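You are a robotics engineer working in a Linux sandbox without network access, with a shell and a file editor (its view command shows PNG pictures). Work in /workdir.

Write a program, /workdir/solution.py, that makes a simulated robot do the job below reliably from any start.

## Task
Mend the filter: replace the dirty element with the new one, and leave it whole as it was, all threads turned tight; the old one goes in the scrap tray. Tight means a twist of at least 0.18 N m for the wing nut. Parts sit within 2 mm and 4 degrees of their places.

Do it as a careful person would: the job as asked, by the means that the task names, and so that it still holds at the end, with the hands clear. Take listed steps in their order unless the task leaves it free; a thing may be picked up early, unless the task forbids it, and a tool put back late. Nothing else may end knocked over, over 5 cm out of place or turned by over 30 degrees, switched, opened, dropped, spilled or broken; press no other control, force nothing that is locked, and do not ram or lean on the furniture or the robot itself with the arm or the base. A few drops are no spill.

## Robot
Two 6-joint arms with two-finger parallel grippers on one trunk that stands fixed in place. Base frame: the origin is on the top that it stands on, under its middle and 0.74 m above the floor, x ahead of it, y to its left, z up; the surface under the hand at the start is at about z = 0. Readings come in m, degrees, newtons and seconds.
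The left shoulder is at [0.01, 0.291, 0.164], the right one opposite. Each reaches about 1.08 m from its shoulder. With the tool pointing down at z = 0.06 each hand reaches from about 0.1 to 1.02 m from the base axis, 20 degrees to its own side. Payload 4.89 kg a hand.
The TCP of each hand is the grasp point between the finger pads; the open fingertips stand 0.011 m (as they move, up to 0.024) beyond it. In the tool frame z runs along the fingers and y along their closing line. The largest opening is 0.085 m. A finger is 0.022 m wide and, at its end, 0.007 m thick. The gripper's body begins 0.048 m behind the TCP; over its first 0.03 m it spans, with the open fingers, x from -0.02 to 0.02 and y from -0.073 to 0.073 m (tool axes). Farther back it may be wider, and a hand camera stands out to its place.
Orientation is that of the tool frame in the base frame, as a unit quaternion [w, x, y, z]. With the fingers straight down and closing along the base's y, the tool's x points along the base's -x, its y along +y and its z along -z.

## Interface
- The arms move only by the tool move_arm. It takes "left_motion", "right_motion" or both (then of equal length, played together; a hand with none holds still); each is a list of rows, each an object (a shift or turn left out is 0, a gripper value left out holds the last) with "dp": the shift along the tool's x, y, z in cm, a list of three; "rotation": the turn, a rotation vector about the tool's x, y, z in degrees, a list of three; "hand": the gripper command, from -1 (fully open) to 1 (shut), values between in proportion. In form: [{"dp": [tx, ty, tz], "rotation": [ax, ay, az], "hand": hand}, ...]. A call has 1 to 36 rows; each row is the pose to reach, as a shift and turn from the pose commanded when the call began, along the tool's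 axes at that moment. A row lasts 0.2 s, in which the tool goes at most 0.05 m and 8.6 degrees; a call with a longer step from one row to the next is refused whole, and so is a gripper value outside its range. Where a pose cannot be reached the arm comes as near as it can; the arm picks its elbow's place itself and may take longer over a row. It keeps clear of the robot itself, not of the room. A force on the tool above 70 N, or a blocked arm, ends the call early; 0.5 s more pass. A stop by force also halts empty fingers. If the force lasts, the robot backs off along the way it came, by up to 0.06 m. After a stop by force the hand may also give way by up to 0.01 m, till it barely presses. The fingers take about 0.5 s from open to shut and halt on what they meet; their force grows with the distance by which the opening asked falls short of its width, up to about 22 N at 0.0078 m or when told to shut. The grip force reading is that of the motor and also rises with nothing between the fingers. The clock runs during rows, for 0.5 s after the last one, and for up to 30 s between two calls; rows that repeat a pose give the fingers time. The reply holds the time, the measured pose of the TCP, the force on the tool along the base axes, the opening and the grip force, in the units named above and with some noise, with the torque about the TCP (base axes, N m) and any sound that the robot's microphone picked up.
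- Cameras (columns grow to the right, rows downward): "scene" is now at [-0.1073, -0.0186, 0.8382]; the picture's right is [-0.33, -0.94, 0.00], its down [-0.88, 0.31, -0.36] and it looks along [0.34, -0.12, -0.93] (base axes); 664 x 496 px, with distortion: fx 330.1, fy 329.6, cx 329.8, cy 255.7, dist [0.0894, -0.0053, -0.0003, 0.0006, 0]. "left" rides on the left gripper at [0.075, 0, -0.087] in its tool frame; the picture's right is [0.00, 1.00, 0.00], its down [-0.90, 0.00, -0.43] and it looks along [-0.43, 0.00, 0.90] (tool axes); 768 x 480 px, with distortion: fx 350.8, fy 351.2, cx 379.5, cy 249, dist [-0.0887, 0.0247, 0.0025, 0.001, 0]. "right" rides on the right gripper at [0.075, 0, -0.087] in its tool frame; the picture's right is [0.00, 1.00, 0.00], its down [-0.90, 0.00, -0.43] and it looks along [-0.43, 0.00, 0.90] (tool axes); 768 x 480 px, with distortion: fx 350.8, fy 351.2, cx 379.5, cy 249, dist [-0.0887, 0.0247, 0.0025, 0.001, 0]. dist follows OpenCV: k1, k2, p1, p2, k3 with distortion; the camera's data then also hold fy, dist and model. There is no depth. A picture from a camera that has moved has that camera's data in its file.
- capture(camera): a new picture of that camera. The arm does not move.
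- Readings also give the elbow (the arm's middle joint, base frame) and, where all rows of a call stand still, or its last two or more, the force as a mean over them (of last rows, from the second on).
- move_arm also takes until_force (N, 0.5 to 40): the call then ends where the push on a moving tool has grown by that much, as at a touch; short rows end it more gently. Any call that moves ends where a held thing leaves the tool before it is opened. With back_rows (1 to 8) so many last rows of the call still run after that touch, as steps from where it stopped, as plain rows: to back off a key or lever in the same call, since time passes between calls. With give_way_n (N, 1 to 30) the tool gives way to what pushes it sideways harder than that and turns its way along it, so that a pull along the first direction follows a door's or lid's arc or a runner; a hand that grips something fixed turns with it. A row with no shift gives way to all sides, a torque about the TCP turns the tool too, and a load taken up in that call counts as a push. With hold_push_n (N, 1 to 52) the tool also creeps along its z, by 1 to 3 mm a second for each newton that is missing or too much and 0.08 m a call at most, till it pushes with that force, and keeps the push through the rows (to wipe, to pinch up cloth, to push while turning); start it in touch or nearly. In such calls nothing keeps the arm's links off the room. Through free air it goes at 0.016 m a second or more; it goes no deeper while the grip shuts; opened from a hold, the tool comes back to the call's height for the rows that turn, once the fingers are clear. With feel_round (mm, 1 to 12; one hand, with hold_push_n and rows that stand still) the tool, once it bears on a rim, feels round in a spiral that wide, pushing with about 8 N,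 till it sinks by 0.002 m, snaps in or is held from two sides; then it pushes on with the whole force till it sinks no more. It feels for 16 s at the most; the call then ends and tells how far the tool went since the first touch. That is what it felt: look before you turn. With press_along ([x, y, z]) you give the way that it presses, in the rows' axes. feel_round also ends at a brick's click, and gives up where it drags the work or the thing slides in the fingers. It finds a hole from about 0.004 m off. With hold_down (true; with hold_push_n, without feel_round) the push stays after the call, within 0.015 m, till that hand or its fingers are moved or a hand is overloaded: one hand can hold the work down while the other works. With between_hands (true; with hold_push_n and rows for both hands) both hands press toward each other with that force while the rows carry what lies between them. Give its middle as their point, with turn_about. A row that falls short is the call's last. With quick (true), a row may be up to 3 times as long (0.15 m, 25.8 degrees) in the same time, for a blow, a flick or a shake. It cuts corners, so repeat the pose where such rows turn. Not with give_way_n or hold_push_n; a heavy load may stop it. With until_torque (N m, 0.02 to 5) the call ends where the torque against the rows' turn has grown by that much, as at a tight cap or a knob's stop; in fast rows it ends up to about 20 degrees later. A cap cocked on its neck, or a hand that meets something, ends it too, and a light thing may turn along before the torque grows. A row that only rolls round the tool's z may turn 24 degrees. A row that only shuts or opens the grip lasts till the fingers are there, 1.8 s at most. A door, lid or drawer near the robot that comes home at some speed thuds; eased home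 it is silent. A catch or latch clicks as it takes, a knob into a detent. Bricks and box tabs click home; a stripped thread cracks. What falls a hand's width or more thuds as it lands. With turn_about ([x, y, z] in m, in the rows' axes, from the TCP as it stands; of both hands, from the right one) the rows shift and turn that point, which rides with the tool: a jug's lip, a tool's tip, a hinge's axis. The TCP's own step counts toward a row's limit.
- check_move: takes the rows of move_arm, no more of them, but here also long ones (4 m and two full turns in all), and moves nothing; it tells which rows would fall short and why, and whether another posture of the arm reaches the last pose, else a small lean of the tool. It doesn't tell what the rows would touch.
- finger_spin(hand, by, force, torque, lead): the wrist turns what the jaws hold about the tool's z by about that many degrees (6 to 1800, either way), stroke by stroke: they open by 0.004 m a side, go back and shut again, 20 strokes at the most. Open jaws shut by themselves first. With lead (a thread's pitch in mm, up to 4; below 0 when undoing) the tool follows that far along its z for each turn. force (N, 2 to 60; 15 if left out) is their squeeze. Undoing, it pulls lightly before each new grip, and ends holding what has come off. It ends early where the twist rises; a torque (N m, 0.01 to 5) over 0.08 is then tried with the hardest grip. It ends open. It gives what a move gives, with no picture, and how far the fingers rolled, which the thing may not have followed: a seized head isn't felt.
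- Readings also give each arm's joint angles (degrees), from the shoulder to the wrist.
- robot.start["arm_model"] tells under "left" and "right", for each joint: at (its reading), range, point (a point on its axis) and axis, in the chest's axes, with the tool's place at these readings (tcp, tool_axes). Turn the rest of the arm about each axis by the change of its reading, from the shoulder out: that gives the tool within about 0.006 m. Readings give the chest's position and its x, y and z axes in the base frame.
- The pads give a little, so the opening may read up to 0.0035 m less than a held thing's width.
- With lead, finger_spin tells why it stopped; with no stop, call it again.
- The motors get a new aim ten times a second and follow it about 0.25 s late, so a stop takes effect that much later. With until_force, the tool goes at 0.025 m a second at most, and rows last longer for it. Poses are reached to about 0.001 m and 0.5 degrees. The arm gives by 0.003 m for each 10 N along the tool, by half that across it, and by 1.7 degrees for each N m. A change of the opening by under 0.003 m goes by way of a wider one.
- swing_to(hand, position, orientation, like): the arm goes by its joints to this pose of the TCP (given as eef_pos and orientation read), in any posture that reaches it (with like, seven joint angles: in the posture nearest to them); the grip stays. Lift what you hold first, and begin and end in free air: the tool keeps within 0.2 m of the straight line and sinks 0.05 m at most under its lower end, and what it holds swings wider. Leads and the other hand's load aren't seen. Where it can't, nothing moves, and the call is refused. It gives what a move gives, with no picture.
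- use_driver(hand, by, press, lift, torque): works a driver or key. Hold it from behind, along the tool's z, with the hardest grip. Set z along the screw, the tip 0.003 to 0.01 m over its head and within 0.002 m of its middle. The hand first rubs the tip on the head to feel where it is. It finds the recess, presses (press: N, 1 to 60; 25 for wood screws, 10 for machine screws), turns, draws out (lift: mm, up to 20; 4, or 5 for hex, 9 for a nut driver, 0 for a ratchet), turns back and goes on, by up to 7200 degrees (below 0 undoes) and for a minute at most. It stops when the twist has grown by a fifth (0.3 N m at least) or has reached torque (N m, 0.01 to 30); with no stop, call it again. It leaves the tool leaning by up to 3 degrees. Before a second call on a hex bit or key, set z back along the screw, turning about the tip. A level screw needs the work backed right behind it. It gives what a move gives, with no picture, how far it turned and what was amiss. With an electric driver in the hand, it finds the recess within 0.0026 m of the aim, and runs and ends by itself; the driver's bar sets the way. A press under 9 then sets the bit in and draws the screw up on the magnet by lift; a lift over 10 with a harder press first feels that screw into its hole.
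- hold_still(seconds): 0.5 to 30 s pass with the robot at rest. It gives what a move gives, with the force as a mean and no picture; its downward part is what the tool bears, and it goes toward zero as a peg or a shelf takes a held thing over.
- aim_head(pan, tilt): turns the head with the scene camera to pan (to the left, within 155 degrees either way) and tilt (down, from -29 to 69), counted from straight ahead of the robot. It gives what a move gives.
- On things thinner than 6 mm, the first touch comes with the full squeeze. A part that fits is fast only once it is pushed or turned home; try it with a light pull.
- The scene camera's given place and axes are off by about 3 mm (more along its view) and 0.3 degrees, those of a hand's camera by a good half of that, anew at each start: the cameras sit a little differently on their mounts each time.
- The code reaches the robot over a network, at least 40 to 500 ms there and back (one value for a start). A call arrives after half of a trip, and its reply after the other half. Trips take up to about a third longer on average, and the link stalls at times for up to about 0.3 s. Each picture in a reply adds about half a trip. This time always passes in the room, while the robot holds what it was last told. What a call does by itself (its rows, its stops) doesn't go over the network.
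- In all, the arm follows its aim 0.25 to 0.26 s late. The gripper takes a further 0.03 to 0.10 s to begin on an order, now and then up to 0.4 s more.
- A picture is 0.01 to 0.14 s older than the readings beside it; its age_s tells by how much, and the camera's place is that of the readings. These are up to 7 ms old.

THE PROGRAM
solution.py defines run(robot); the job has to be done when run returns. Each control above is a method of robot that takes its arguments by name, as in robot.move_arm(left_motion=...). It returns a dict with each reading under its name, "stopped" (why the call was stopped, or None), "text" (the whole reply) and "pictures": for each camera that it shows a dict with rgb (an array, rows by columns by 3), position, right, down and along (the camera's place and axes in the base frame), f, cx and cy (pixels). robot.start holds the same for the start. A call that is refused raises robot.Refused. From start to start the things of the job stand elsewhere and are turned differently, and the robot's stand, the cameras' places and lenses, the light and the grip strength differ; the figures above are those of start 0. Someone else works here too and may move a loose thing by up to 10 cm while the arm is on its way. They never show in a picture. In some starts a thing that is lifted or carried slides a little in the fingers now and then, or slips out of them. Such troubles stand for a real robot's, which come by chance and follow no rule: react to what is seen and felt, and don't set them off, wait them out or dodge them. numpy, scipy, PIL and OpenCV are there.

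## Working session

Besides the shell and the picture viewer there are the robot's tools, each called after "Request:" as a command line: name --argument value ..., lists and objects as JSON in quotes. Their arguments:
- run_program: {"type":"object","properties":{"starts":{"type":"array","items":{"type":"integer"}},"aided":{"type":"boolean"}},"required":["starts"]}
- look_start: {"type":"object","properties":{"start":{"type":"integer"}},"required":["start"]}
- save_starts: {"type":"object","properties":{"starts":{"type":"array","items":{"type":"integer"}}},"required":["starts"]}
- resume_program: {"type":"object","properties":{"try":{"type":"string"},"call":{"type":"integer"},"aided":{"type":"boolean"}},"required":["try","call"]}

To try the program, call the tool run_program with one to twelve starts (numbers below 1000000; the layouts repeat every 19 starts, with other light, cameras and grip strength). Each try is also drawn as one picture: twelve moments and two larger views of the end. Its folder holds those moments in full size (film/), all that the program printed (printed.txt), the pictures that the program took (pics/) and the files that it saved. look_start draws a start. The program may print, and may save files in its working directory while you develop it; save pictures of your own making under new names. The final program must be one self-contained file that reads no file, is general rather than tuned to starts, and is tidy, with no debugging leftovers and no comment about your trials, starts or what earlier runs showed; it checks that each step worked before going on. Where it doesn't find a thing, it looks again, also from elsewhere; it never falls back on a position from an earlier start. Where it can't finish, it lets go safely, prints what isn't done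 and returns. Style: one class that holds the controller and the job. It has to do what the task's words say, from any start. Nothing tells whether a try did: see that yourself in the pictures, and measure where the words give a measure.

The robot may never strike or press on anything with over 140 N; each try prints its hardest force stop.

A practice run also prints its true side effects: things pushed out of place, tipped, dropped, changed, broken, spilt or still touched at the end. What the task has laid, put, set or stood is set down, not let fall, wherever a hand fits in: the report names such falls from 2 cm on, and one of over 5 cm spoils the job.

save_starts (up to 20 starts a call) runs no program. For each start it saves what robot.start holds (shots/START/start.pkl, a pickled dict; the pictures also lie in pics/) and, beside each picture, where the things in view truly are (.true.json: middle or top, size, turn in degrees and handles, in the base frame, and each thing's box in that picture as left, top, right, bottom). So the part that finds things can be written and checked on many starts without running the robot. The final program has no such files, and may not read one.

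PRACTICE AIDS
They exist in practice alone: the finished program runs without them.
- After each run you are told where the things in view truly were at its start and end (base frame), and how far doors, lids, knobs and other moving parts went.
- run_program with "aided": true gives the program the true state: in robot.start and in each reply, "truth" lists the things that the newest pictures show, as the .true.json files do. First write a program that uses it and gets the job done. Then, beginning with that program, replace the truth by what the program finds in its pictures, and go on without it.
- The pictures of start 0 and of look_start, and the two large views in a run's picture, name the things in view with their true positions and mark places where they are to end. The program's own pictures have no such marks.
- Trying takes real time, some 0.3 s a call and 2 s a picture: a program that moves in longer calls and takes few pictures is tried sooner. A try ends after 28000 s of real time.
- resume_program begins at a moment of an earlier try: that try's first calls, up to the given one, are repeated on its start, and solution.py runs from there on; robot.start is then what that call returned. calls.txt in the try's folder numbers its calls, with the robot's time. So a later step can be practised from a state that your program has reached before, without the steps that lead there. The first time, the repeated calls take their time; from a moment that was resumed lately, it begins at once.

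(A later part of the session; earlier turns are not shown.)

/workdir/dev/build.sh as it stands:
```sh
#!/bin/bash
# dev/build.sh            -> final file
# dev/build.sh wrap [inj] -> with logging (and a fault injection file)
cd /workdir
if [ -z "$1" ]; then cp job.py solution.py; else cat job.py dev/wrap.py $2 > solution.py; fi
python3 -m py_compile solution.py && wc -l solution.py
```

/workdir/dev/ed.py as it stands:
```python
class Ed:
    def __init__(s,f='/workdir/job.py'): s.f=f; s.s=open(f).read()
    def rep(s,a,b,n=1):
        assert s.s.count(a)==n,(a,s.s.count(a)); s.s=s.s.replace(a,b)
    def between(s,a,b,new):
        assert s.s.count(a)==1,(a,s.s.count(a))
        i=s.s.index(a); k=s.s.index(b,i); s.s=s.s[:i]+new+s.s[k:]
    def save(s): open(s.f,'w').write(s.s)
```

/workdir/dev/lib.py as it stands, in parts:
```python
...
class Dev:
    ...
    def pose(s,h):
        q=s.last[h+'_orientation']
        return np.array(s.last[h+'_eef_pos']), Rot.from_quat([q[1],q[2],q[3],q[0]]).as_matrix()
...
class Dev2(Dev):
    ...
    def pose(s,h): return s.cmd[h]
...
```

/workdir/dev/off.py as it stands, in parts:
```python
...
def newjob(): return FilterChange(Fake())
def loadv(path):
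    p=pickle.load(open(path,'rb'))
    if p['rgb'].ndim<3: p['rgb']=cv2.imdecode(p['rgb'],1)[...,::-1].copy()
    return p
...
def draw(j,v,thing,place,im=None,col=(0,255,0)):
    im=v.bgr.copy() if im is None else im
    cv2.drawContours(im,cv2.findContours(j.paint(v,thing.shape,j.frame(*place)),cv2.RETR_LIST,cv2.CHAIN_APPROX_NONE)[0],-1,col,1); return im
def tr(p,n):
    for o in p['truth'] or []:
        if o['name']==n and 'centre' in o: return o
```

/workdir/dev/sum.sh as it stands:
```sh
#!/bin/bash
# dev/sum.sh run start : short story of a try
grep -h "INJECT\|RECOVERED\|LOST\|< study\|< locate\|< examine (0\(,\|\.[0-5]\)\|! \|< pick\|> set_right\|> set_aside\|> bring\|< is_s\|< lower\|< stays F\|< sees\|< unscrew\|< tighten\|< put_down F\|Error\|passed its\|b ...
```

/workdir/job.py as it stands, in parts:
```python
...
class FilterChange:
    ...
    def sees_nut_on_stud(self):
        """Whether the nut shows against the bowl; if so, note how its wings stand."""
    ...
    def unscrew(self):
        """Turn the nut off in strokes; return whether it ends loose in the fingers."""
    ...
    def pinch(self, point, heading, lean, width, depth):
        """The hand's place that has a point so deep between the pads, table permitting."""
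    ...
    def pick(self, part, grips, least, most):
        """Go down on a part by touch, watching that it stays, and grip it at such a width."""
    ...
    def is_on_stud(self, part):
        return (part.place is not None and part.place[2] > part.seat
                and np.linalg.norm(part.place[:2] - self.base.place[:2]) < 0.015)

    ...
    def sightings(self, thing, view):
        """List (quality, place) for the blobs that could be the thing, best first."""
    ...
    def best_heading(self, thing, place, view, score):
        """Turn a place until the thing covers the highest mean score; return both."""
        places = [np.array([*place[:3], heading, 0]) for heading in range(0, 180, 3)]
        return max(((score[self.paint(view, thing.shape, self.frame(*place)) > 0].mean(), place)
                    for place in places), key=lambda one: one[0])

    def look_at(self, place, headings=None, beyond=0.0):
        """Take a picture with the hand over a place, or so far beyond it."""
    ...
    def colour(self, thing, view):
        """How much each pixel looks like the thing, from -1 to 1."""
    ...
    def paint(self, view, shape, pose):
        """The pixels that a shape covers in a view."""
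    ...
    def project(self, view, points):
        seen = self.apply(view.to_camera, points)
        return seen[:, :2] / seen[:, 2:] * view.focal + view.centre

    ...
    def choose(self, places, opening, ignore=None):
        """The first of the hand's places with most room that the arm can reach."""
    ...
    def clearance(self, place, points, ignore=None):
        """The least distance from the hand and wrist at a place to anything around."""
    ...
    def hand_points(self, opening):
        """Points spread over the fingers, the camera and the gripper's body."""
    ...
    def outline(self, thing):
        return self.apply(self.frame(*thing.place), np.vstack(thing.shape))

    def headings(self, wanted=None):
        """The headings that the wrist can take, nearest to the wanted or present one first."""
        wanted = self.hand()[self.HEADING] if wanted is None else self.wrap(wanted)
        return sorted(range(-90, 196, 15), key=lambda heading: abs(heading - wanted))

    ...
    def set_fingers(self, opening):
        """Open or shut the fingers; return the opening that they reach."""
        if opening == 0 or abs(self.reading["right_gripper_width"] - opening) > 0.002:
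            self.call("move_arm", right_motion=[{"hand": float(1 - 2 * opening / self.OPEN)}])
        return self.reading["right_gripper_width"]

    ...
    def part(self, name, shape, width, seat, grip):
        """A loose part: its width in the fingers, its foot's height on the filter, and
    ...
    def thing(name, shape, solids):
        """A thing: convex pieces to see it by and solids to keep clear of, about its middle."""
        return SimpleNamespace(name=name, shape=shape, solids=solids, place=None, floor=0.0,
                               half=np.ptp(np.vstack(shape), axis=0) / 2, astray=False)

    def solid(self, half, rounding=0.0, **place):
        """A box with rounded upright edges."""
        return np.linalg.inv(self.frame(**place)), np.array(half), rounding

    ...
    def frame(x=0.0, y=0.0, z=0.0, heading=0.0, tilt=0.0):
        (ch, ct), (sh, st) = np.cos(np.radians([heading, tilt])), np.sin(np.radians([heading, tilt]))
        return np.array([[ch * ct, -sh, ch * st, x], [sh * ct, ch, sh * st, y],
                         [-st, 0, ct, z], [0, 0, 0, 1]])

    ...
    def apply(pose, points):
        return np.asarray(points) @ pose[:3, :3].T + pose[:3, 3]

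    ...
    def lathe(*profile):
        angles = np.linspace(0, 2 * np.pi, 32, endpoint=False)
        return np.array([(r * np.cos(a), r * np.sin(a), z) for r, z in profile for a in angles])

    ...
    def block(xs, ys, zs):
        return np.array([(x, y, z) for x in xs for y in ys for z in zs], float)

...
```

View /workdir/runs/016_start5/film.png

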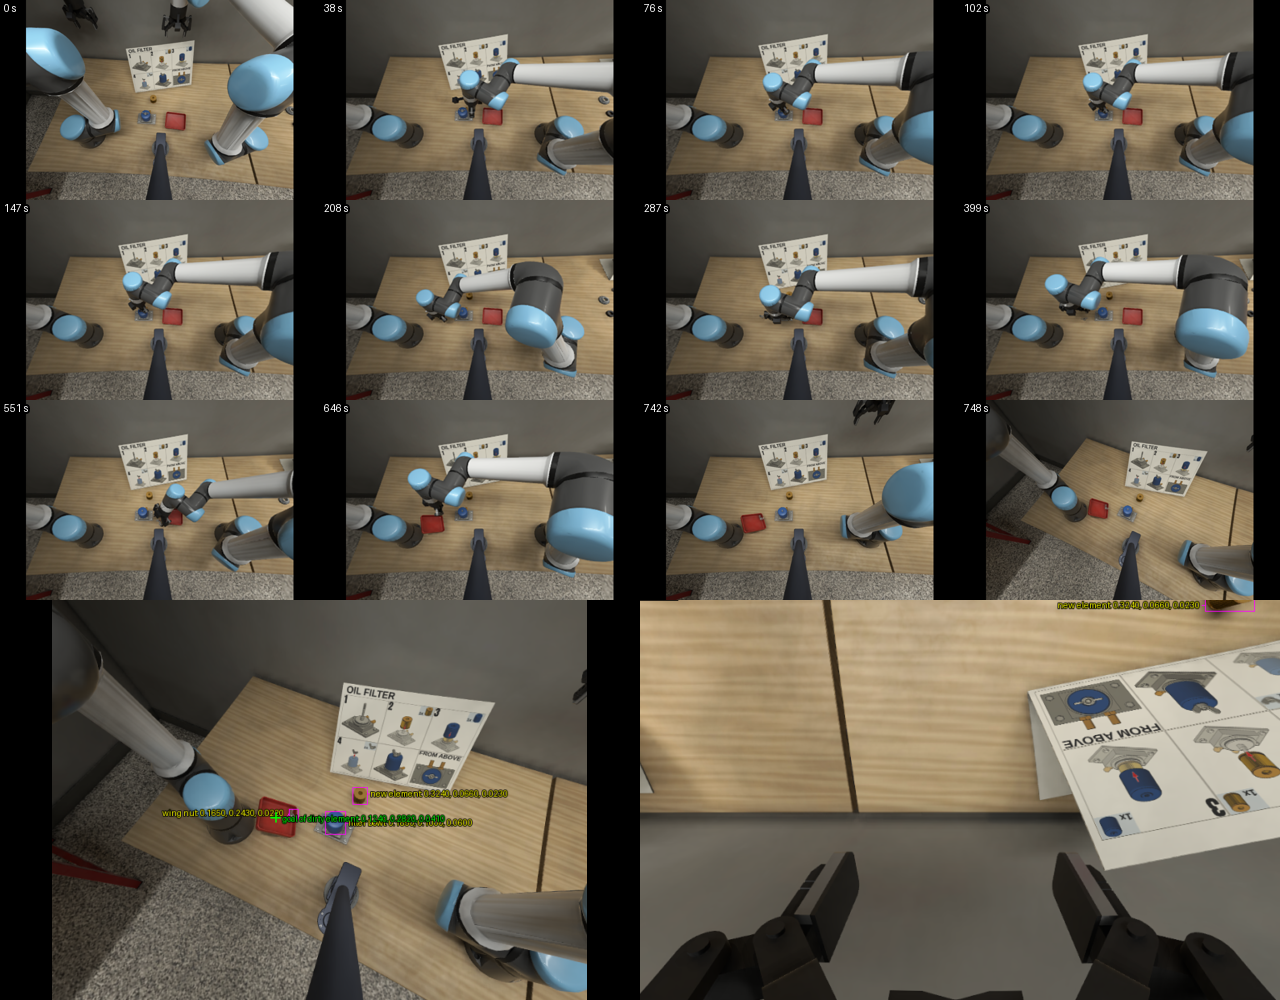

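```bash
cd /workdir && bash dev/sum.sh 016 0 | tail -16;  bash dev/sum.sh 016 11 | grep -v sees_nut | grep -v "locate True" | tail -62; grep "PIC" runs/016_start11/log.txt | grep -o "PIC [0-9]*\|wing\[[^;]*;" | tr '\n' ' ' | sed 's/PIC/\nPIC/g' | awk '{k=$0; sub(/PIC [0-9]* /,"",k); if(k!=p) print; p=k}' | tail -20
```

```text
  < pick True
 INJECT drop wing nut
 LOST wing nut
RECOVERED after 2
> bring wing nut drop
  < sees_nut_on_stud False
    < study (0.876,[0.1394 0.0279 0.0112 42 0]) cpu1.7
  < locate True cpu2.2 [0.1394 0.0279 0.0112 42 0]
   ! pick LookupError('the hand has no room to reach in')
  > set_right wing nut
    ! pick LookupError('the hand has no room to reach in')
    ! pick LookupError('the hand has no room to reach in')
   ! set_right LookupError('the hand has no room to reach in')
  ! fetch LookupError('the hand has no room to reach in')
 ! bring LookupError('the hand has no room to reach in')
COUNTS {'LOST:wing nut': 3, 'study:wing nut': 3, 'put_down': 1}
 INJECT drop wing nut
 LOST wing nut
> bring wing nut drop
    < study (0.8784,[0.1589 0.1057 0.0070 68 117])
  > set_right wing nut
   < pick False
    < study (0.8769,[0.1587 0.1056 0.0070 67 117])
  > set_right wing nut
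   < pick False
    < study (0.8789,[0.1590 0.1054 0.0070 69 117])
  > set_right wing nut
   < pick False
    < study (0.8698,[0.1587 0.1054 0.0070 68 117]) cpu1.7
  > set_right wing nut
    ! pick LookupError('the hand has no room to reach in')
   < pick True
   > set_aside wing nut 270 20.31
    < study (0.8668,[0.1355 0.1720 0.0070 -107 117]) cpu2.0
  > set_right wing nut
   < pick True
   > set_aside wing nut 359.9 60
    < study (0.7901,[0.1296 0.1851 0.0112 -31 0])
  < pick True
 INJECT drop wing nut
 LOST wing nut
RECOVERED after 6
> bring wing nut drop
    < study (0.8806,[0.1669 -0.0032 0.0070 -28 117])
  > set_right wing nut
    ! pick LookupError('the hand has no room to reach in')
    < stays False
   < pick False
    < study (0.8901,[0.1671 -0.0033 0.0070 -28 117])
  > set_right wing nut
    ! pick LookupError('the hand has no room to reach in')
   < pick False
    < study (0.8784,[0.1672 -0.0027 0.0070 -30 117])
  > set_right wing nut
    ! pick LookupError('the hand has no room to reach in')
   < pick False
    < study (0.8802,[0.1672 -0.0030 0.0070 -30 117])
  > set_right wing nut
    ! pick LookupError('the hand has no room to reach in')
   < pick False
    < study (0.8915,[0.1673 -0.0030 0.0070 -29 117])
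  > set_right wing nut
    ! pick LookupError('the hand has no room to reach in')
   < pick False
    < study (0.8967,[0.1674 -0.0031 0.0070 -28 117])
  > set_right wing nut
    ! pick LookupError('the hand has no room to reach in')
   < pick False
    < study (0.887,[0.1673 -0.0029 0.0070 -29 117]) cpu1.5
  > set_right wing nut
    ! pick LookupError('the hand has no room to reach in')
   < pick False
    < study (0.8854,[0.1671 -0.0028 0.0070 -29 117])
  > set_right wing nut
    ! pick LookupError('the hand has no room to reach in')
   < pick False
 ! bring RuntimeError('the wing nut could not be put in its place')
COUNTS {'study:wing nut': 15, 'LOST:wing nut': 2, 'pick:wing nut': 11, 'stays:wing nut': 1}
PIC 1 wing[0.235, 0.05, 0.101] y-90 t0; 
PIC 7 wing[0.14, 0.18, 0.011] y-45 t0; 
PIC 11 wing[0.159, 0.106, 0.009] y157 t90; 
PIC 29 wing[0.136, 0.173, 0.007] y-17 t117; 
PIC 34 wing[0.13, 0.186, 0.011] y60 t0; 
PIC 39 wing[0.167, -0.002, 0.009] y-118 t90; 
```

```bash
cd /workdir && grep -n -A14 "> pick wing" runs/016_start11/log.txt | grep "move\|check" | sed 's/^[0-9]*-//' | tr -s ' ' | cut -c1-150 | awk 'NR<=22 || (NR>=44 && NR<=70)'
```

```text
 . #113 move t179.7 [0.1399 0.1792 0.1447 180 0] w0.0482 f0 F[0.9, -0.2, -0.2] Tz0.03 
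 . #114 move t181.7 [0.1400 0.1793 0.1447 137 0] w0.0482 f0 F[0.5, -0.3, 0.4] Tz-0.02 
 . #115 move t183.1 [0.1389 0.1789 0.0551 136 -0] w0.0482 f0 F[0.5, 0.0, 0.5] Tz-0.01 
 . #117 move t184.4 [0.1399 0.1792 0.0554 137 0] w0.0482 f0 F[0.0, 0.5, -0.5] Tz0.00 
 . #118 move t185.4 [0.1398 0.1786 0.0541 136 -0] w0.0482 f0 F[0.0, -0.5, -0.3] Tz0.01 
 . #119 move t187.6 [0.1391 0.1792 0.0265 136 -0] w0.0482 f0 F[0.1, 0.5, -0.2] Tz-0.01 {'until_force': 5} 
 . #145 move t216.1 [0.1523 0.1073 0.1446 180 0] w0.0685 f0 F[-0.1, -0.3, 0.0] Tz-0.01 
 . #146 move t221.0 [0.1630 0.1174 0.1457 68 45] w0.0685 f0 F[-0.2, -0.4, -0.6] Tz0.03 
 . #147 move t222.4 [0.1644 0.1181 0.0533 67 45] w0.0685 f0 F[0.6, 0.3, 0.3] Tz-0.01 
 . #149 move t223.6 [0.1646 0.1169 0.0522 68 45] w0.0685 f0 F[0.4, -0.4, 0.1] Tz-0.03 
 . #150 move t224.6 [0.1627 0.1179 0.0529 68 45] w0.0685 f0 F[0.4, -0.3, -0.4] Tz-0.02 
 . #151 move t227.0 [0.1635 0.1178 0.0254 68 45] w0.0685 f0 F[-0.6, -0.1, 0.6] Tz0.00 {'until_force': 5} stopped in row 9 (right hand): the force on t
 . #152 move t228.0 [0.1636 0.1176 0.0531 68 45] w0.0685 f0 F[-0.7, 0.1, 0.0] Tz0.01 
 . #167 move t244.9 [0.1522 0.1064 0.1446 165 0] w0.0683 f0 F[0.1, 0.0, -0.1] Tz0.01 
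 . #168 move t249.8 [0.1643 0.1210 0.1452 68 60] w0.0683 f0 F[-0.5, -0.1, 0.5] Tz-0.01 
 . #169 move t251.2 [0.1659 0.1205 0.0499 67 60] w0.0683 f0 F[-0.2, 0.4, -0.7] Tz0.03 
 . #171 move t252.4 [0.1655 0.1214 0.0492 67 60] w0.0683 f0 F[0.3, -0.2, 0.5] Tz0.01 
 . #172 move t254.9 [0.1640 0.1214 0.0227 68 60] w0.0683 f0 F[0.1, 0.1, 0.7] Tz0.01 {'until_force': 5} stopped in row 9 (right hand): the force on the
 . #173 move t255.9 [0.1656 0.1210 0.0501 68 60] w0.0683 f0 F[-0.6, -0.3, 0.5] Tz0.02 
 . check right hand would fall short: row 7, 8, 9, 10, 11, 12 (row 7: joint 6 at its end (1 is at the shoulder); short by 0.002 m and 76.0 degrees; an
 . check right hand would fall short: row 7, 8, 9, 10, 11, 12 (row 7: joint 6 at its end (1 is at the shoulder); short by 0.002 m and 79.0 degrees; no
 . #189 move t273.7 [0.1525 0.1062 0.1444 180 -0] w0.0682 f0 F[0.4, -0.6, -0.7] Tz0.03 
 . #282 move t399.6 [0.1284 0.1855 0.0555 59 -0] w0.0482 f0 F[0.0, 0.1, -0.5] Tz-0.02 
 . #284 move t400.9 [0.1295 0.1853 0.0544 59 0] w0.0482 f0 F[0.8, 0.4, 0.7] Tz0.00 
 . #285 move t403.3 [0.1306 0.1846 0.0264 59 0] w0.0482 f0 F[-0.5, 0.0, 0.1] Tz0.01 {'until_force': 5} 
 . #287 move t404.5 [0.1306 0.1855 0.0264 59 -0] w0.0482 f0 F[0.0, 0.2, -0.2] Tz0.00 
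 . #314 move t435.4 [0.1660 -0.0040 0.1445 165 0] w0.0683 f0 F[-0.7, -0.5, -0.3] Tz0.00 
 . #315 move t438.7 [0.1671 -0.0073 0.1457 93 -20] w0.0683 f0 F[-1.2, -0.3, 0.9] Tz-0.02 
 . #316 move t440.1 [0.1660 -0.0067 0.0541 92 -20] w0.0683 f0 F[-0.3, -0.3, -0.7] Tz0.00 
 . #318 move t441.3 [0.1668 -0.0070 0.0542 92 -20] w0.0683 f0 F[-0.7, -0.1, -0.3] Tz-0.01 
 . #319 move t442.3 [0.1670 -0.0069 0.0550 92 -20] w0.0852 f0 F[-0.1, -1.2, 0.5] Tz-0.02 
 . #332 move t458.5 [0.1651 -0.0039 0.1450 180 -0] w0.0685 f0 F[-0.2, 0.4, -0.8] Tz0.00 
 . #333 move t462.1 [0.1671 -0.0076 0.1454 92 -20] w0.0685 f0 F[-0.6, -0.7, 0.3] Tz-0.03 
 . #334 move t463.5 [0.1672 -0.0077 0.0546 92 -20] w0.0685 f0 F[0.5, -0.4, 0.2] Tz0.04 
 . #335 move t465.9 [0.1681 -0.0071 0.0273 92 -20] w0.0685 f0 F[-0.8, -0.9, 1.8] Tz-0.03 {'until_force': 5} stopped in row 9 (right hand): the force o
 . #336 move t466.9 [0.1664 -0.0073 0.0543 92 -20] w0.0685 f0 F[-0.9, 0.0, 0.0] Tz0.00 
 . #337 move t468.3 [0.1665 -0.0073 0.0544 92 -20] w0.0852 f0 F[0.1, 0.3, -0.7] Tz0.00 
 . #339 move t470.0 [0.1675 -0.0073 0.1443 92 -20] w0.0852 f0 F[0.0, -0.3, 0.7] Tz0.00 
 . #340 move t471.6 [0.2354 0.1165 0.1457 90 0] w0.0852 f0 F[0.1, 0.5, -0.1] Tz0.01 
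 . check right hand would fall short: row 7, 8, 9, 10, 11, 12 (row 7: joint 6 at its end (1 is at the shoulder); short by 0.003 m and 103.0 degrees; a
 . #352 move t484.5 [0.1650 -0.0041 0.1453 165 -0] w0.0683 f0 F[-0.1, 0.2, -0.4] Tz0.02 
 . #353 move t488.1 [0.1669 -0.0026 0.1451 61 -0] w0.0683 f0 F[0.2, 1.1, -0.8] Tz0.00 
 . #354 move t489.5 [0.1661 -0.0036 0.0523 60 0] w0.0683 f0 F[-0.9, 0.5, -0.6] Tz0.01 
 . #355 move t490.5 [0.1675 -0.0020 0.0523 60 -0] w0.0683 f0 F[-0.1, -0.6, -0.1] Tz0.04 
 . #356 move t491.5 [0.1678 -0.0026 0.0512 60 -0] w0.0683 f0 F[0.4, 0.1, -0.4] Tz0.00 
 . #357 move t493.1 [0.1673 -0.0032 0.0414 61 0] w0.0683 f0 F[-0.8, -0.4, 0.6] Tz0.00 {'until_force': 5} stopped in row 5 (right hand): the force on t
 . #358 move t494.1 [0.1678 -0.0024 0.0521 61 -0] w0.0683 f0 F[0.0, 0.7, 0.0] Tz-0.06 
 . #359 move t495.2 [0.1678 -0.0024 0.0520 61 -0] w0.0850 f0 F[0.1, 0.1, 0.4] Tz-0.02 
 . check right hand would fall short: row 7, 8, 9, 10, 11, 12 (row 7: joint 6 at its end (1 is at the shoulder); short by 0.002 m and 104.0 degrees; a
```

```bash
cd /workdir && cat > tmp/p.py <<'E'
import sys; sys.path.insert(0,'dev')
from ed import Ed
e=Ed()
e.rep('''            [self.solid((0.002, 0.055, 0.0125), x=x) for x in (-0.063, 0.063)]
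            + [self.solid((0.065, 0.002, 0.0125), y=y) for y in (-0.053, 0.053)])''',
'''            [self.solid((0.007, 0.059, 0.017), x=x) for x in (-0.062, 0.062)]
            + [self.solid((0.069, 0.007, 0.017), y=y) for y in (-0.052, 0.052)])''')
e.between('''        self.base = self.thing(''','''        self.mast = self.thing(''','''        self.base = self.thing(
            "filter base", [self.block((-0.035, 0.035), (-0.06, 0.06), (-0.003, 0.003)),
                            self.lathe((0.036, 0.003), (0.034, 0.027)),
                            self.lathe((0.005, 0.027), (0.005, self.STUD_TIP))]
            + [self.block((0.035, 0.055), (y - 0.003, y + 0.003), (0.009, 0.015)) for y in (-0.013, 0.013)],
            [self.solid((0.039, 0.064, 0.011)), self.solid((0.039, 0.04, 0.03)),
             self.solid((0.015, 0.023, 0.022), x=0.045), self.solid((0.008, 0.008, 0.05), 0.008, z=0.05)])
''')
e.rep('''                                               self.colour(self.nut, view))''','''                                               ~view.wood)''')
e.rep("for heading in range(0, 180, 3)]","for heading in range(0, 360, 3)]")
e.between('''    def sees_nut_on_stud(self):''','''    def unscrew(self):''','''    def sees_nut_on_bowl(self):
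        """Whether the nut shows against the bowl, on the stud or beside it; note its place."""
        nut = self.nut
        places = [np.array([*self.base.place[:2], nut.place[2], 0, 0])]
        if nut.astray:
            places[0][2] = self.THREAD_START + nut.half[2]
            places += [[*self.apply(self.frame(*places[0][:2], nut.seat, angle), (way, 0, nut.half[2])), 0, 0]
                       for way in (0.014, 0.021) for angle in range(0, 360, 24)]
        view = self.look_at(places[0], self.headings(), beyond=0.065)
        grey = (view.blue < 0.4) & (self.colour(nut, view) > 0)
        cover, place = max((self.best_heading(nut, place, view, grey) for place in places),
                           key=lambda one: one[0])
        nut.astray = cover < 0.55
        if not nut.astray:
            nut.place = place
        return not nut.astray

''')
e.rep('''        if part is self.nut and (part.astray or self.is_on_stud(part)):
            if self.sees_nut_on_stud():
                return self.unscrew()
            part.astray = True
        elif part.astray:''','''        if part is self.nut and (part.astray or self.is_on_stud(part)):
            if self.sees_nut_on_bowl() and np.allclose(part.place[:2], self.base.place[:2]):
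                return self.unscrew()
        elif part.astray:''')
e.rep("self.base.place[:2]) < 0.015)","self.base.place[:2]) < 0.025)")
e.rep('''                return self.pick(part, grips, part.width, part.width + 0.02 * (part is self.old))''',
'''                return self.pick(part, grips, part.width - 0.004, 0.04 if part is self.old else 0.03)''')
e.between('''        most = 2 * max(part.half) + 0.006''','''        if held:''','''        try:
            held = self.pick(part, [self.pinch(point, facing + turn, lean, width, 0.017) for turn, lean in (
                (180, -30), (0, 60), (180, -15), (0, 45), (180, 0), (0, 30), (0, 0))], width - 0.006, 0.016)
        except LookupError:
            tilt = 0
            held = self.pick(part, [self.pinch(part.place[:3], facing + turn, lean, width, 0.004)
                                    for lean in (0, -20, 20) for turn in range(90, 450, 30)],
                             part.width - 0.008, 0.014)
''')
e.between('''    def pick(self, part, grips, least, most):''','''        watch = ''','''    def pick(self, part, grips, least, play):
        """Go down on a part by touch, watching that it stays, and grip it at least so wide.

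        The fingers open by the given play beyond the part's outline.
        """
        grips = [grip for grip in grips if not any(
            np.allclose(grip, miss, atol=(0.003, 0.003, 0.003, 8, 5)) for miss in self.missed)]
        goal = self.choose(grips, [np.linspace(least, self.opening_for(part, grip, play), 5)
                                   for grip in grips], part)
        opening = self.opening_for(part, goal, play)
''')
e.rep("if least - 0.004 < self.set_fingers(0) < most + 0.004:","if least < self.set_fingers(0) < opening - 0.008:")
e.rep('''    def take_hold(self''','''    def opening_for(self, part, grip, play):
        across = self.apply(np.linalg.inv(self.frame(*grip)), self.outline(part))[:, 1]
        return min(2 * np.abs(across).max() + play, self.OPEN)

    def take_hold(self''')
e.between('''    def choose(self, places, opening, ignore=None):''','''        refused = []''','''    def choose(self, places, openings, ignore=None):
        """The first of the hand's places with most room that the arm can reach.

        The fingers have one opening for all places, or pass through several at each.
        """
        if np.isscalar(openings):
            hands = [self.hand_points(openings)] * len(places)
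        else:
            hands = [np.vstack([self.hand_points(one) for one in several]) for several in openings]
        rooms = np.minimum([self.clearance(place, points, ignore)
                            for place, points in zip(places, hands)], self.ROOM)
''')
e.save()
E
python3 tmp/p.py; sed -i 's/sees_nut_on_stud/sees_nut_on_bowl/' dev/wrap.py
cat > tmp/v.py <<'E'
import sys,time; sys.path.insert(0,'dev')
from off import *
ims=[]
for d in sorted(glob.glob('runs/013_start*'))+sorted(glob.glob('runs/015_start*')):
    p=loadv(d+'/v005.pkl'); j=newjob(); v=view(j,p)
    if j.base.place is None: print(d,'none'); continue
    c,pl=j.best_heading(j.base,j.base.place,v,~v.wood); c2=(~v.wood)[j.paint(v,j.base.shape,j.frame(*pl+(0,0,0,180,0)))>0].mean()
    print(d[5:],round(c,3),round(c2,3),pl[3],end=' | ')
    if len(ims)<4: ims.append(draw(j,v,j.base,pl)[40:340,200:600])
cv2.imwrite('tmp/a.png',np.hstack(ims))
print()
for f in sorted(glob.glob('runs/016_start*/v*.pkl'))+sorted(glob.glob('runs/011_start3/v*.pkl')):
    p=loadv(f); j=newjob(); v=view(j,p)
    if j.base.place is None or p['camera']!='right' or np.linalg.norm(v.pose[:2,3]-j.base.place[:2])>0.02 or j.nut.place is None or j.held: continue
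    o=tr(p,'wing nut')
    if not (o and o['centre'][2]>0.05) and int(f[-7:-4])%5: continue
    j.look_at=lambda *a,**k: v; j.nut.astray=True; bh=j.best_heading; best=[]
    j.best_heading=lambda *a: (best.append(bh(*a)),best[-1])[1]
    t=time.time(); r=j.sees_nut_on_bowl(); print(f[5:],r,'%.2f %.2f'%(best[0][0],max(b[0] for b in best[1:])),j.nut.place if r else '',o and (o['centre'],o['yaw'],o['tilt']),'%.1fs'%(time.time()-t))
E
python3 tmp/v.py
```

```text
013_start0 0.976 0.947 0.0 | 013_start1 0.98 0.953 0.0 | 013_start10 0.983 0.957 0.0 | 013_start12 0.98 0.954 0.0 | 013_start13 0.974 0.943 0.0 | 013_start14 0.981 0.955 0.0 | 013_start15 0.981 0.952 0.0 | 013_start2 0.982 0.955 0.0 | 013_start3 0.98 0.955 0.0 | 013_start4 0.981 0.954 0.0 | 013_start7 0.981 0.956 0.0 | 013_start9 0.981 0.956 0.0 | 015_start0 0.98 0.95 0.0 | 015_start5 0.976 0.949 0.0 | 015_start6 0.98 0.952 0.0 | 015_start8 0.98 0.954 0.0 | 
016_start0/v006.pkl True 0.87 0.57 [0.1851 0.0007 0.1092 0.     0.    ] ([0.185, 0.0, 0.101], -90.0, 0) 1.8s
016_start0/v010.pkl False 0.12 0.38  ([0.197, 0.189, 0.007], -28.0, 117) 1.8s
016_start11/v006.pkl True 0.85 0.63 [0.2343 0.0488 0.1092 0.     0.    ] ([0.235, 0.05, 0.101], -90.0, 0) 1.7s
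016_start11/v020.pkl True 0.17 0.56 [ 0.2329  0.0709  0.1012 90.      0.    ] ([0.159, 0.106, 0.009], 157.0, 90) 1.9s
016_start11/v050.pkl False 0.17 0.53  ([0.167, -0.002, 0.009], -118.0, 90) 2.0s
016_start5/v006.pkl True 0.85 0.58 [0.1848 0.1009 0.1092 0.     0.    ] ([0.185, 0.1, 0.101], -90.0, 0) 2.0s
016_start5/v010.pkl False 0.13 0.44  ([0.088, 0.134, 0.007], 122.0, 117) 1.7s
016_start8/v006.pkl True 0.86 0.60 [ 0.1847 -0.0013  0.1092  0.      0.    ] ([0.185, 0.0, 0.101], -90.0, 0) 1.6s
016_start8/v010.pkl True 0.26 0.73 [ 0.1992  0.0156  0.1012 45.      0.    ] ([0.199, 0.017, 0.101], 134.0, 0) 1.7s
016_start8/v012.pkl True 0.23 0.78 [ 0.1992  0.0156  0.1012 39.      0.    ] ([0.199, 0.017, 0.101], 134.0, 0) 1.7s
```

View /workdir/tmp/a.png

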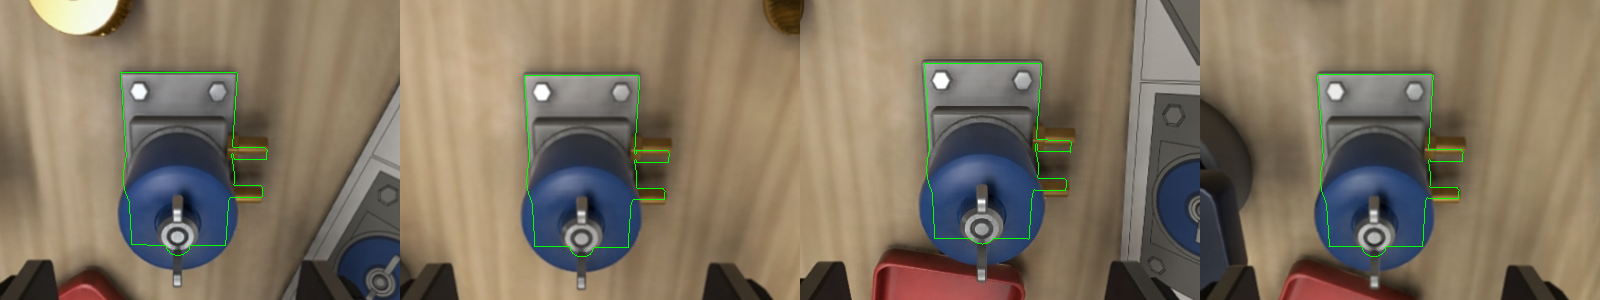

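```bash
cd /workdir && cat > tmp/p.py <<'E'
import sys; sys.path.insert(0,'dev')
from ed import Ed
e=Ed()
e.rep("for y in (-0.013, 0.013)]","for y in (-0.016, 0.016)]")
e.rep("self.solid((0.015, 0.023, 0.022), x=0.045)","self.solid((0.015, 0.026, 0.022), x=0.045)")
e.rep('''        grey = (view.blue < 0.4) & (self.colour(nut, view) > 0)
''','''        bowl = self.paint(view, self.bowl.shape, self.frame(*self.bowl.place))
        grey = np.where(bowl, view.blue < 0.4, 0.3)
''')
e.rep("nut.astray = cover < 0.55","nut.astray = cover < 0.5")
e.save()
E
python3 tmp/p.py; python3 tmp/v.py | tail -10; dev/build.sh wrap dev/inj_loop.py
```

```text
016_start0/v006.pkl True 0.85 0.46 [0.1851 0.0007 0.1092 0.     0.    ] ([0.185, 0.0, 0.101], -90.0, 0) 1.8s
016_start0/v010.pkl False 0.12 0.18  ([0.197, 0.189, 0.007], -28.0, 117) 1.7s
016_start11/v006.pkl True 0.84 0.54 [0.2343 0.0488 0.1092 0.     0.    ] ([0.235, 0.05, 0.101], -90.0, 0) 1.8s
016_start11/v020.pkl False 0.15 0.23  ([0.159, 0.106, 0.009], 157.0, 90) 1.8s
016_start11/v050.pkl False 0.14 0.23  ([0.167, -0.002, 0.009], -118.0, 90) 1.8s
016_start5/v006.pkl True 0.84 0.47 [0.1848 0.1009 0.1092 0.     0.    ] ([0.185, 0.1, 0.101], -90.0, 0) 1.9s
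016_start5/v010.pkl False 0.13 0.22  ([0.088, 0.134, 0.007], 122.0, 117) 2.1s
016_start8/v006.pkl True 0.86 0.50 [ 0.1847 -0.0013  0.1092  0.      0.    ] ([0.185, 0.0, 0.101], -90.0, 0) 1.9s
016_start8/v010.pkl True 0.26 0.50 [ 0.1992  0.0156  0.1012 51.      0.    ] ([0.199, 0.017, 0.101], 134.0, 0) 1.7s
016_start8/v012.pkl True 0.23 0.58 [ 0.1992  0.0156  0.1012 45.      0.    ] ([0.199, 0.017, 0.101], 134.0, 0) 1.7s
1105 solution.py
```

Request:
run_program --starts '[0,5,8,11]' --aided true

```text
start 0: the program ran to its end; ended at 668 s after 411 calls; force stops 0; side effects: none; picture: runs/017_start0/film.png
truly, at the start (base frame, m): new element middle [0.136, 0.101, 0.023], turned 9.0 degrees; filter bowl middle [0.185, 0.0, 0.06], turned -90.0 degrees; wing nut middle [0.185, 0.0, 0.101], turned -90.0 degrees; scrap tray top [0.109, -0.164, 0.004], turned -56.0 degrees; leaflet middle [0.42, 0.047, 0.133], turned -107.0 degrees
truly, at the end (base frame, m): new element middle [0.136, 0.101, 0.023], turned 9.0 degrees; filter bowl middle [0.185, 0.0, 0.06], turned -90.0 degrees; wing nut middle [0.286, -0.004, 0.007], turned -88.0 degrees; scrap tray top [0.109, -0.165, 0.004], turned -56.0 degrees; leaflet middle [0.42, 0.047, 0.133], turned -107.0 degrees
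2 1 3 FAIL the wing nut is not in sight
{'LOST:wing nut': 5, 'study:wing nut': 7, 'locate:wing nut': 1} pics 62

start 5: the program ran to its end; ended at 679 s after 458 calls; force stops 0; side effects: none; picture: runs/017_start5/film.png
truly, at the start (base frame, m): new element middle [0.324, 0.066, 0.023], turned 80.0 degrees; filter bowl middle [0.185, 0.1, 0.06], turned -90.0 degrees; wing nut middle [0.185, 0.1, 0.101], turned -90.0 degrees; scrap tray top [0.176, -0.089, 0.004], turned -95.0 degrees; leaflet middle [0.518, 0.017, 0.133], turned -78.0 degrees
truly, at the end (base frame, m): new element middle [0.324, 0.066, 0.023], turned 80.0 degrees; filter bowl middle [0.185, 0.101, 0.06], turned -92.0 degrees; wing nut middle [0.179, 0.055, 0.017], turned -5.0 degrees; scrap tray top [0.176, -0.089, 0.004], turned -95.0 degrees
2 2 4 FAIL the wing nut is not in sight
{'LOST:wing nut': 4, 'study:wing nut': 7, 'locate:wing nut': 1} pics 57

start 8: the program ran to its end; ended at 484 s after 359 calls; force stops 0; side effects: none; picture: runs/017_start8/film.png
truly, at the start (base frame, m): new element middle [0.208, 0.178, 0.023], turned 62.0 degrees; filter bowl middle [0.185, 0.0, 0.06], turned -90.0 degrees; wing nut middle [0.185, 0.0, 0.101], turned -90.0 degrees; scrap tray top [0.139, -0.153, 0.004], turned -101.0 degrees; leaflet middle [0.42, -0.086, 0.133], turned -83.0 degrees
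truly, at the end (base frame, m): new element middle [0.208, 0.178, 0.023], turned 62.0 degrees; filter bowl middle [0.185, 0.0, 0.06], turned -90.0 degrees; wing nut middle [0.291, 0.054, 0.011], turned -66.0 degrees; scrap tray top [0.139, -0.153, 0.004], turned -101.0 degrees; leaflet middle [0.422, -0.086, 0.133], turned -83.0 degrees
4 1 1 FAIL the wing nut is not in sight
{'LOST:wing nut': 4, 'study:wing nut': 4, 'pick:wing nut': 1, 'locate:wing nut': 1} pics 43

start 11: the program ran to its end; ended at 419 s after 300 calls; force stops 0; side effects: none; picture: runs/017_start11/film.png
truly, at the start (base frame, m): new element middle [0.268, 0.182, 0.023], turned -146.0 degrees; filter bowl middle [0.235, 0.05, 0.06], turned -90.0 degrees; wing nut middle [0.235, 0.05, 0.101], turned -90.0 degrees; scrap tray top [0.218, -0.092, 0.004], turned -70.0 degrees; leaflet middle [0.533, 0.157, 0.133], turned -91.0 degrees; scrap tray middle [0.218, -0.092, 0.013], turned -70.0 degrees
truly, at the end (base frame, m): new element middle [0.268, 0.182, 0.023], turned -146.0 degrees; filter bowl middle [0.235, 0.05, 0.06], turned -90.0 degrees; wing nut middle [0.214, -0.005, 0.014], turned 35.0 degrees; scrap tray top [0.218, -0.092, 0.004], turned -70.0 degrees
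3 FAIL the wing nut is not in sight
{'stays:wing nut': 1, 'pick:wing nut': 1, 'LOST:wing nut': 2, 'study:wing nut': 3, 'locate:wing nut': 1} pics 49
```

```bash
cd /workdir && cat > tmp/v.py <<'E'
import sys; sys.path.insert(0,'dev')
from off import *
rows=[]
for s in (0,8,5,11):
    fs=sorted(glob.glob('runs/017_start%d/v*.pkl'%s)); last=None; c=[]
    for f in fs[::-1][:30]:
        p=loadv(f); o=tr(p,'wing nut')
        if o is None or p['camera']!='right': continue
        if last is None: last=o['centre']
        if np.abs(np.subtract(o['centre'],last)).max()>0.003: break
        c.append(f)
    c=c[::-1]; print(s,[x[-7:-4] for x in c]); row=[]
    for f in c[:4]:
        p=loadv(f); j=newjob(); v=view(j,p); o=tr(p,'wing nut'); u=j.project(v,[o['centre']])[0].astype(int).clip((0,0),(767,479))
        im=v.bgr.copy()
        for t in (j.leaflet,j.base): 
            if t.place is not None: draw(j,v,t,t.place,im,(0,0,255))
        for q,pl in j.sightings(j.nut,v): draw(j,v,j.nut,pl,im); print('  ',f[-7:-4],round(q,2),pl)
        im=cv2.copyMakeBorder(im,100,100,100,100,0)[u[1]+20:u[1]+180,u[0]+10:u[0]+190]
        row.append(cv2.resize(im,None,fx=2,fy=2,interpolation=cv2.INTER_CUBIC))
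    rows.append(np.hstack((row+[row[0]*0]*4)[:4]))
cv2.imwrite('tmp/a.png',np.vstack(rows))
E
python3 tmp/v.py
```

```text
0 ['047', '048', '049', '050', '051', '052', '053', '054', '055', '056', '058', '060', '062']
   047 0.52 [ 0.3861  0.2402  0.0112 14.871   0.    ]
   047 0.49 [   0.3589    0.3434    0.0112 -211.228     0.    ]
   047 0.49 [  0.3677  -0.0789   0.0112 145.1696   0.    ]
   049 0.72 [ 0.2855 -0.0011  0.0112 -2.7655  0.    ]
8 ['032', '033', '034', '035', '036', '037', '038', '039', '040']
5 ['048', '049', '050', '051', '052', '053', '054']
11 ['028', '029', '030', '031', '032', '033', '034', '035', '036', '037', '038', '039', '040', '041', '042', '043', '044', '045', '046']
   029 0.67 [  0.2151  -0.0097   0.0112 -80.9219   0.    ]
   029 0.65 [ 0.469  -0.0532  0.0112 65.0835  0.    ]
   030 0.73 [ 0.468  -0.0478  0.0112 69.0654  0.    ]
   030 0.72 [  0.2806   0.12     0.0112 101.3339   0.    ]
   031 0.66 [0.1985 0.0861 0.0112 0.6058 0.    ]
```

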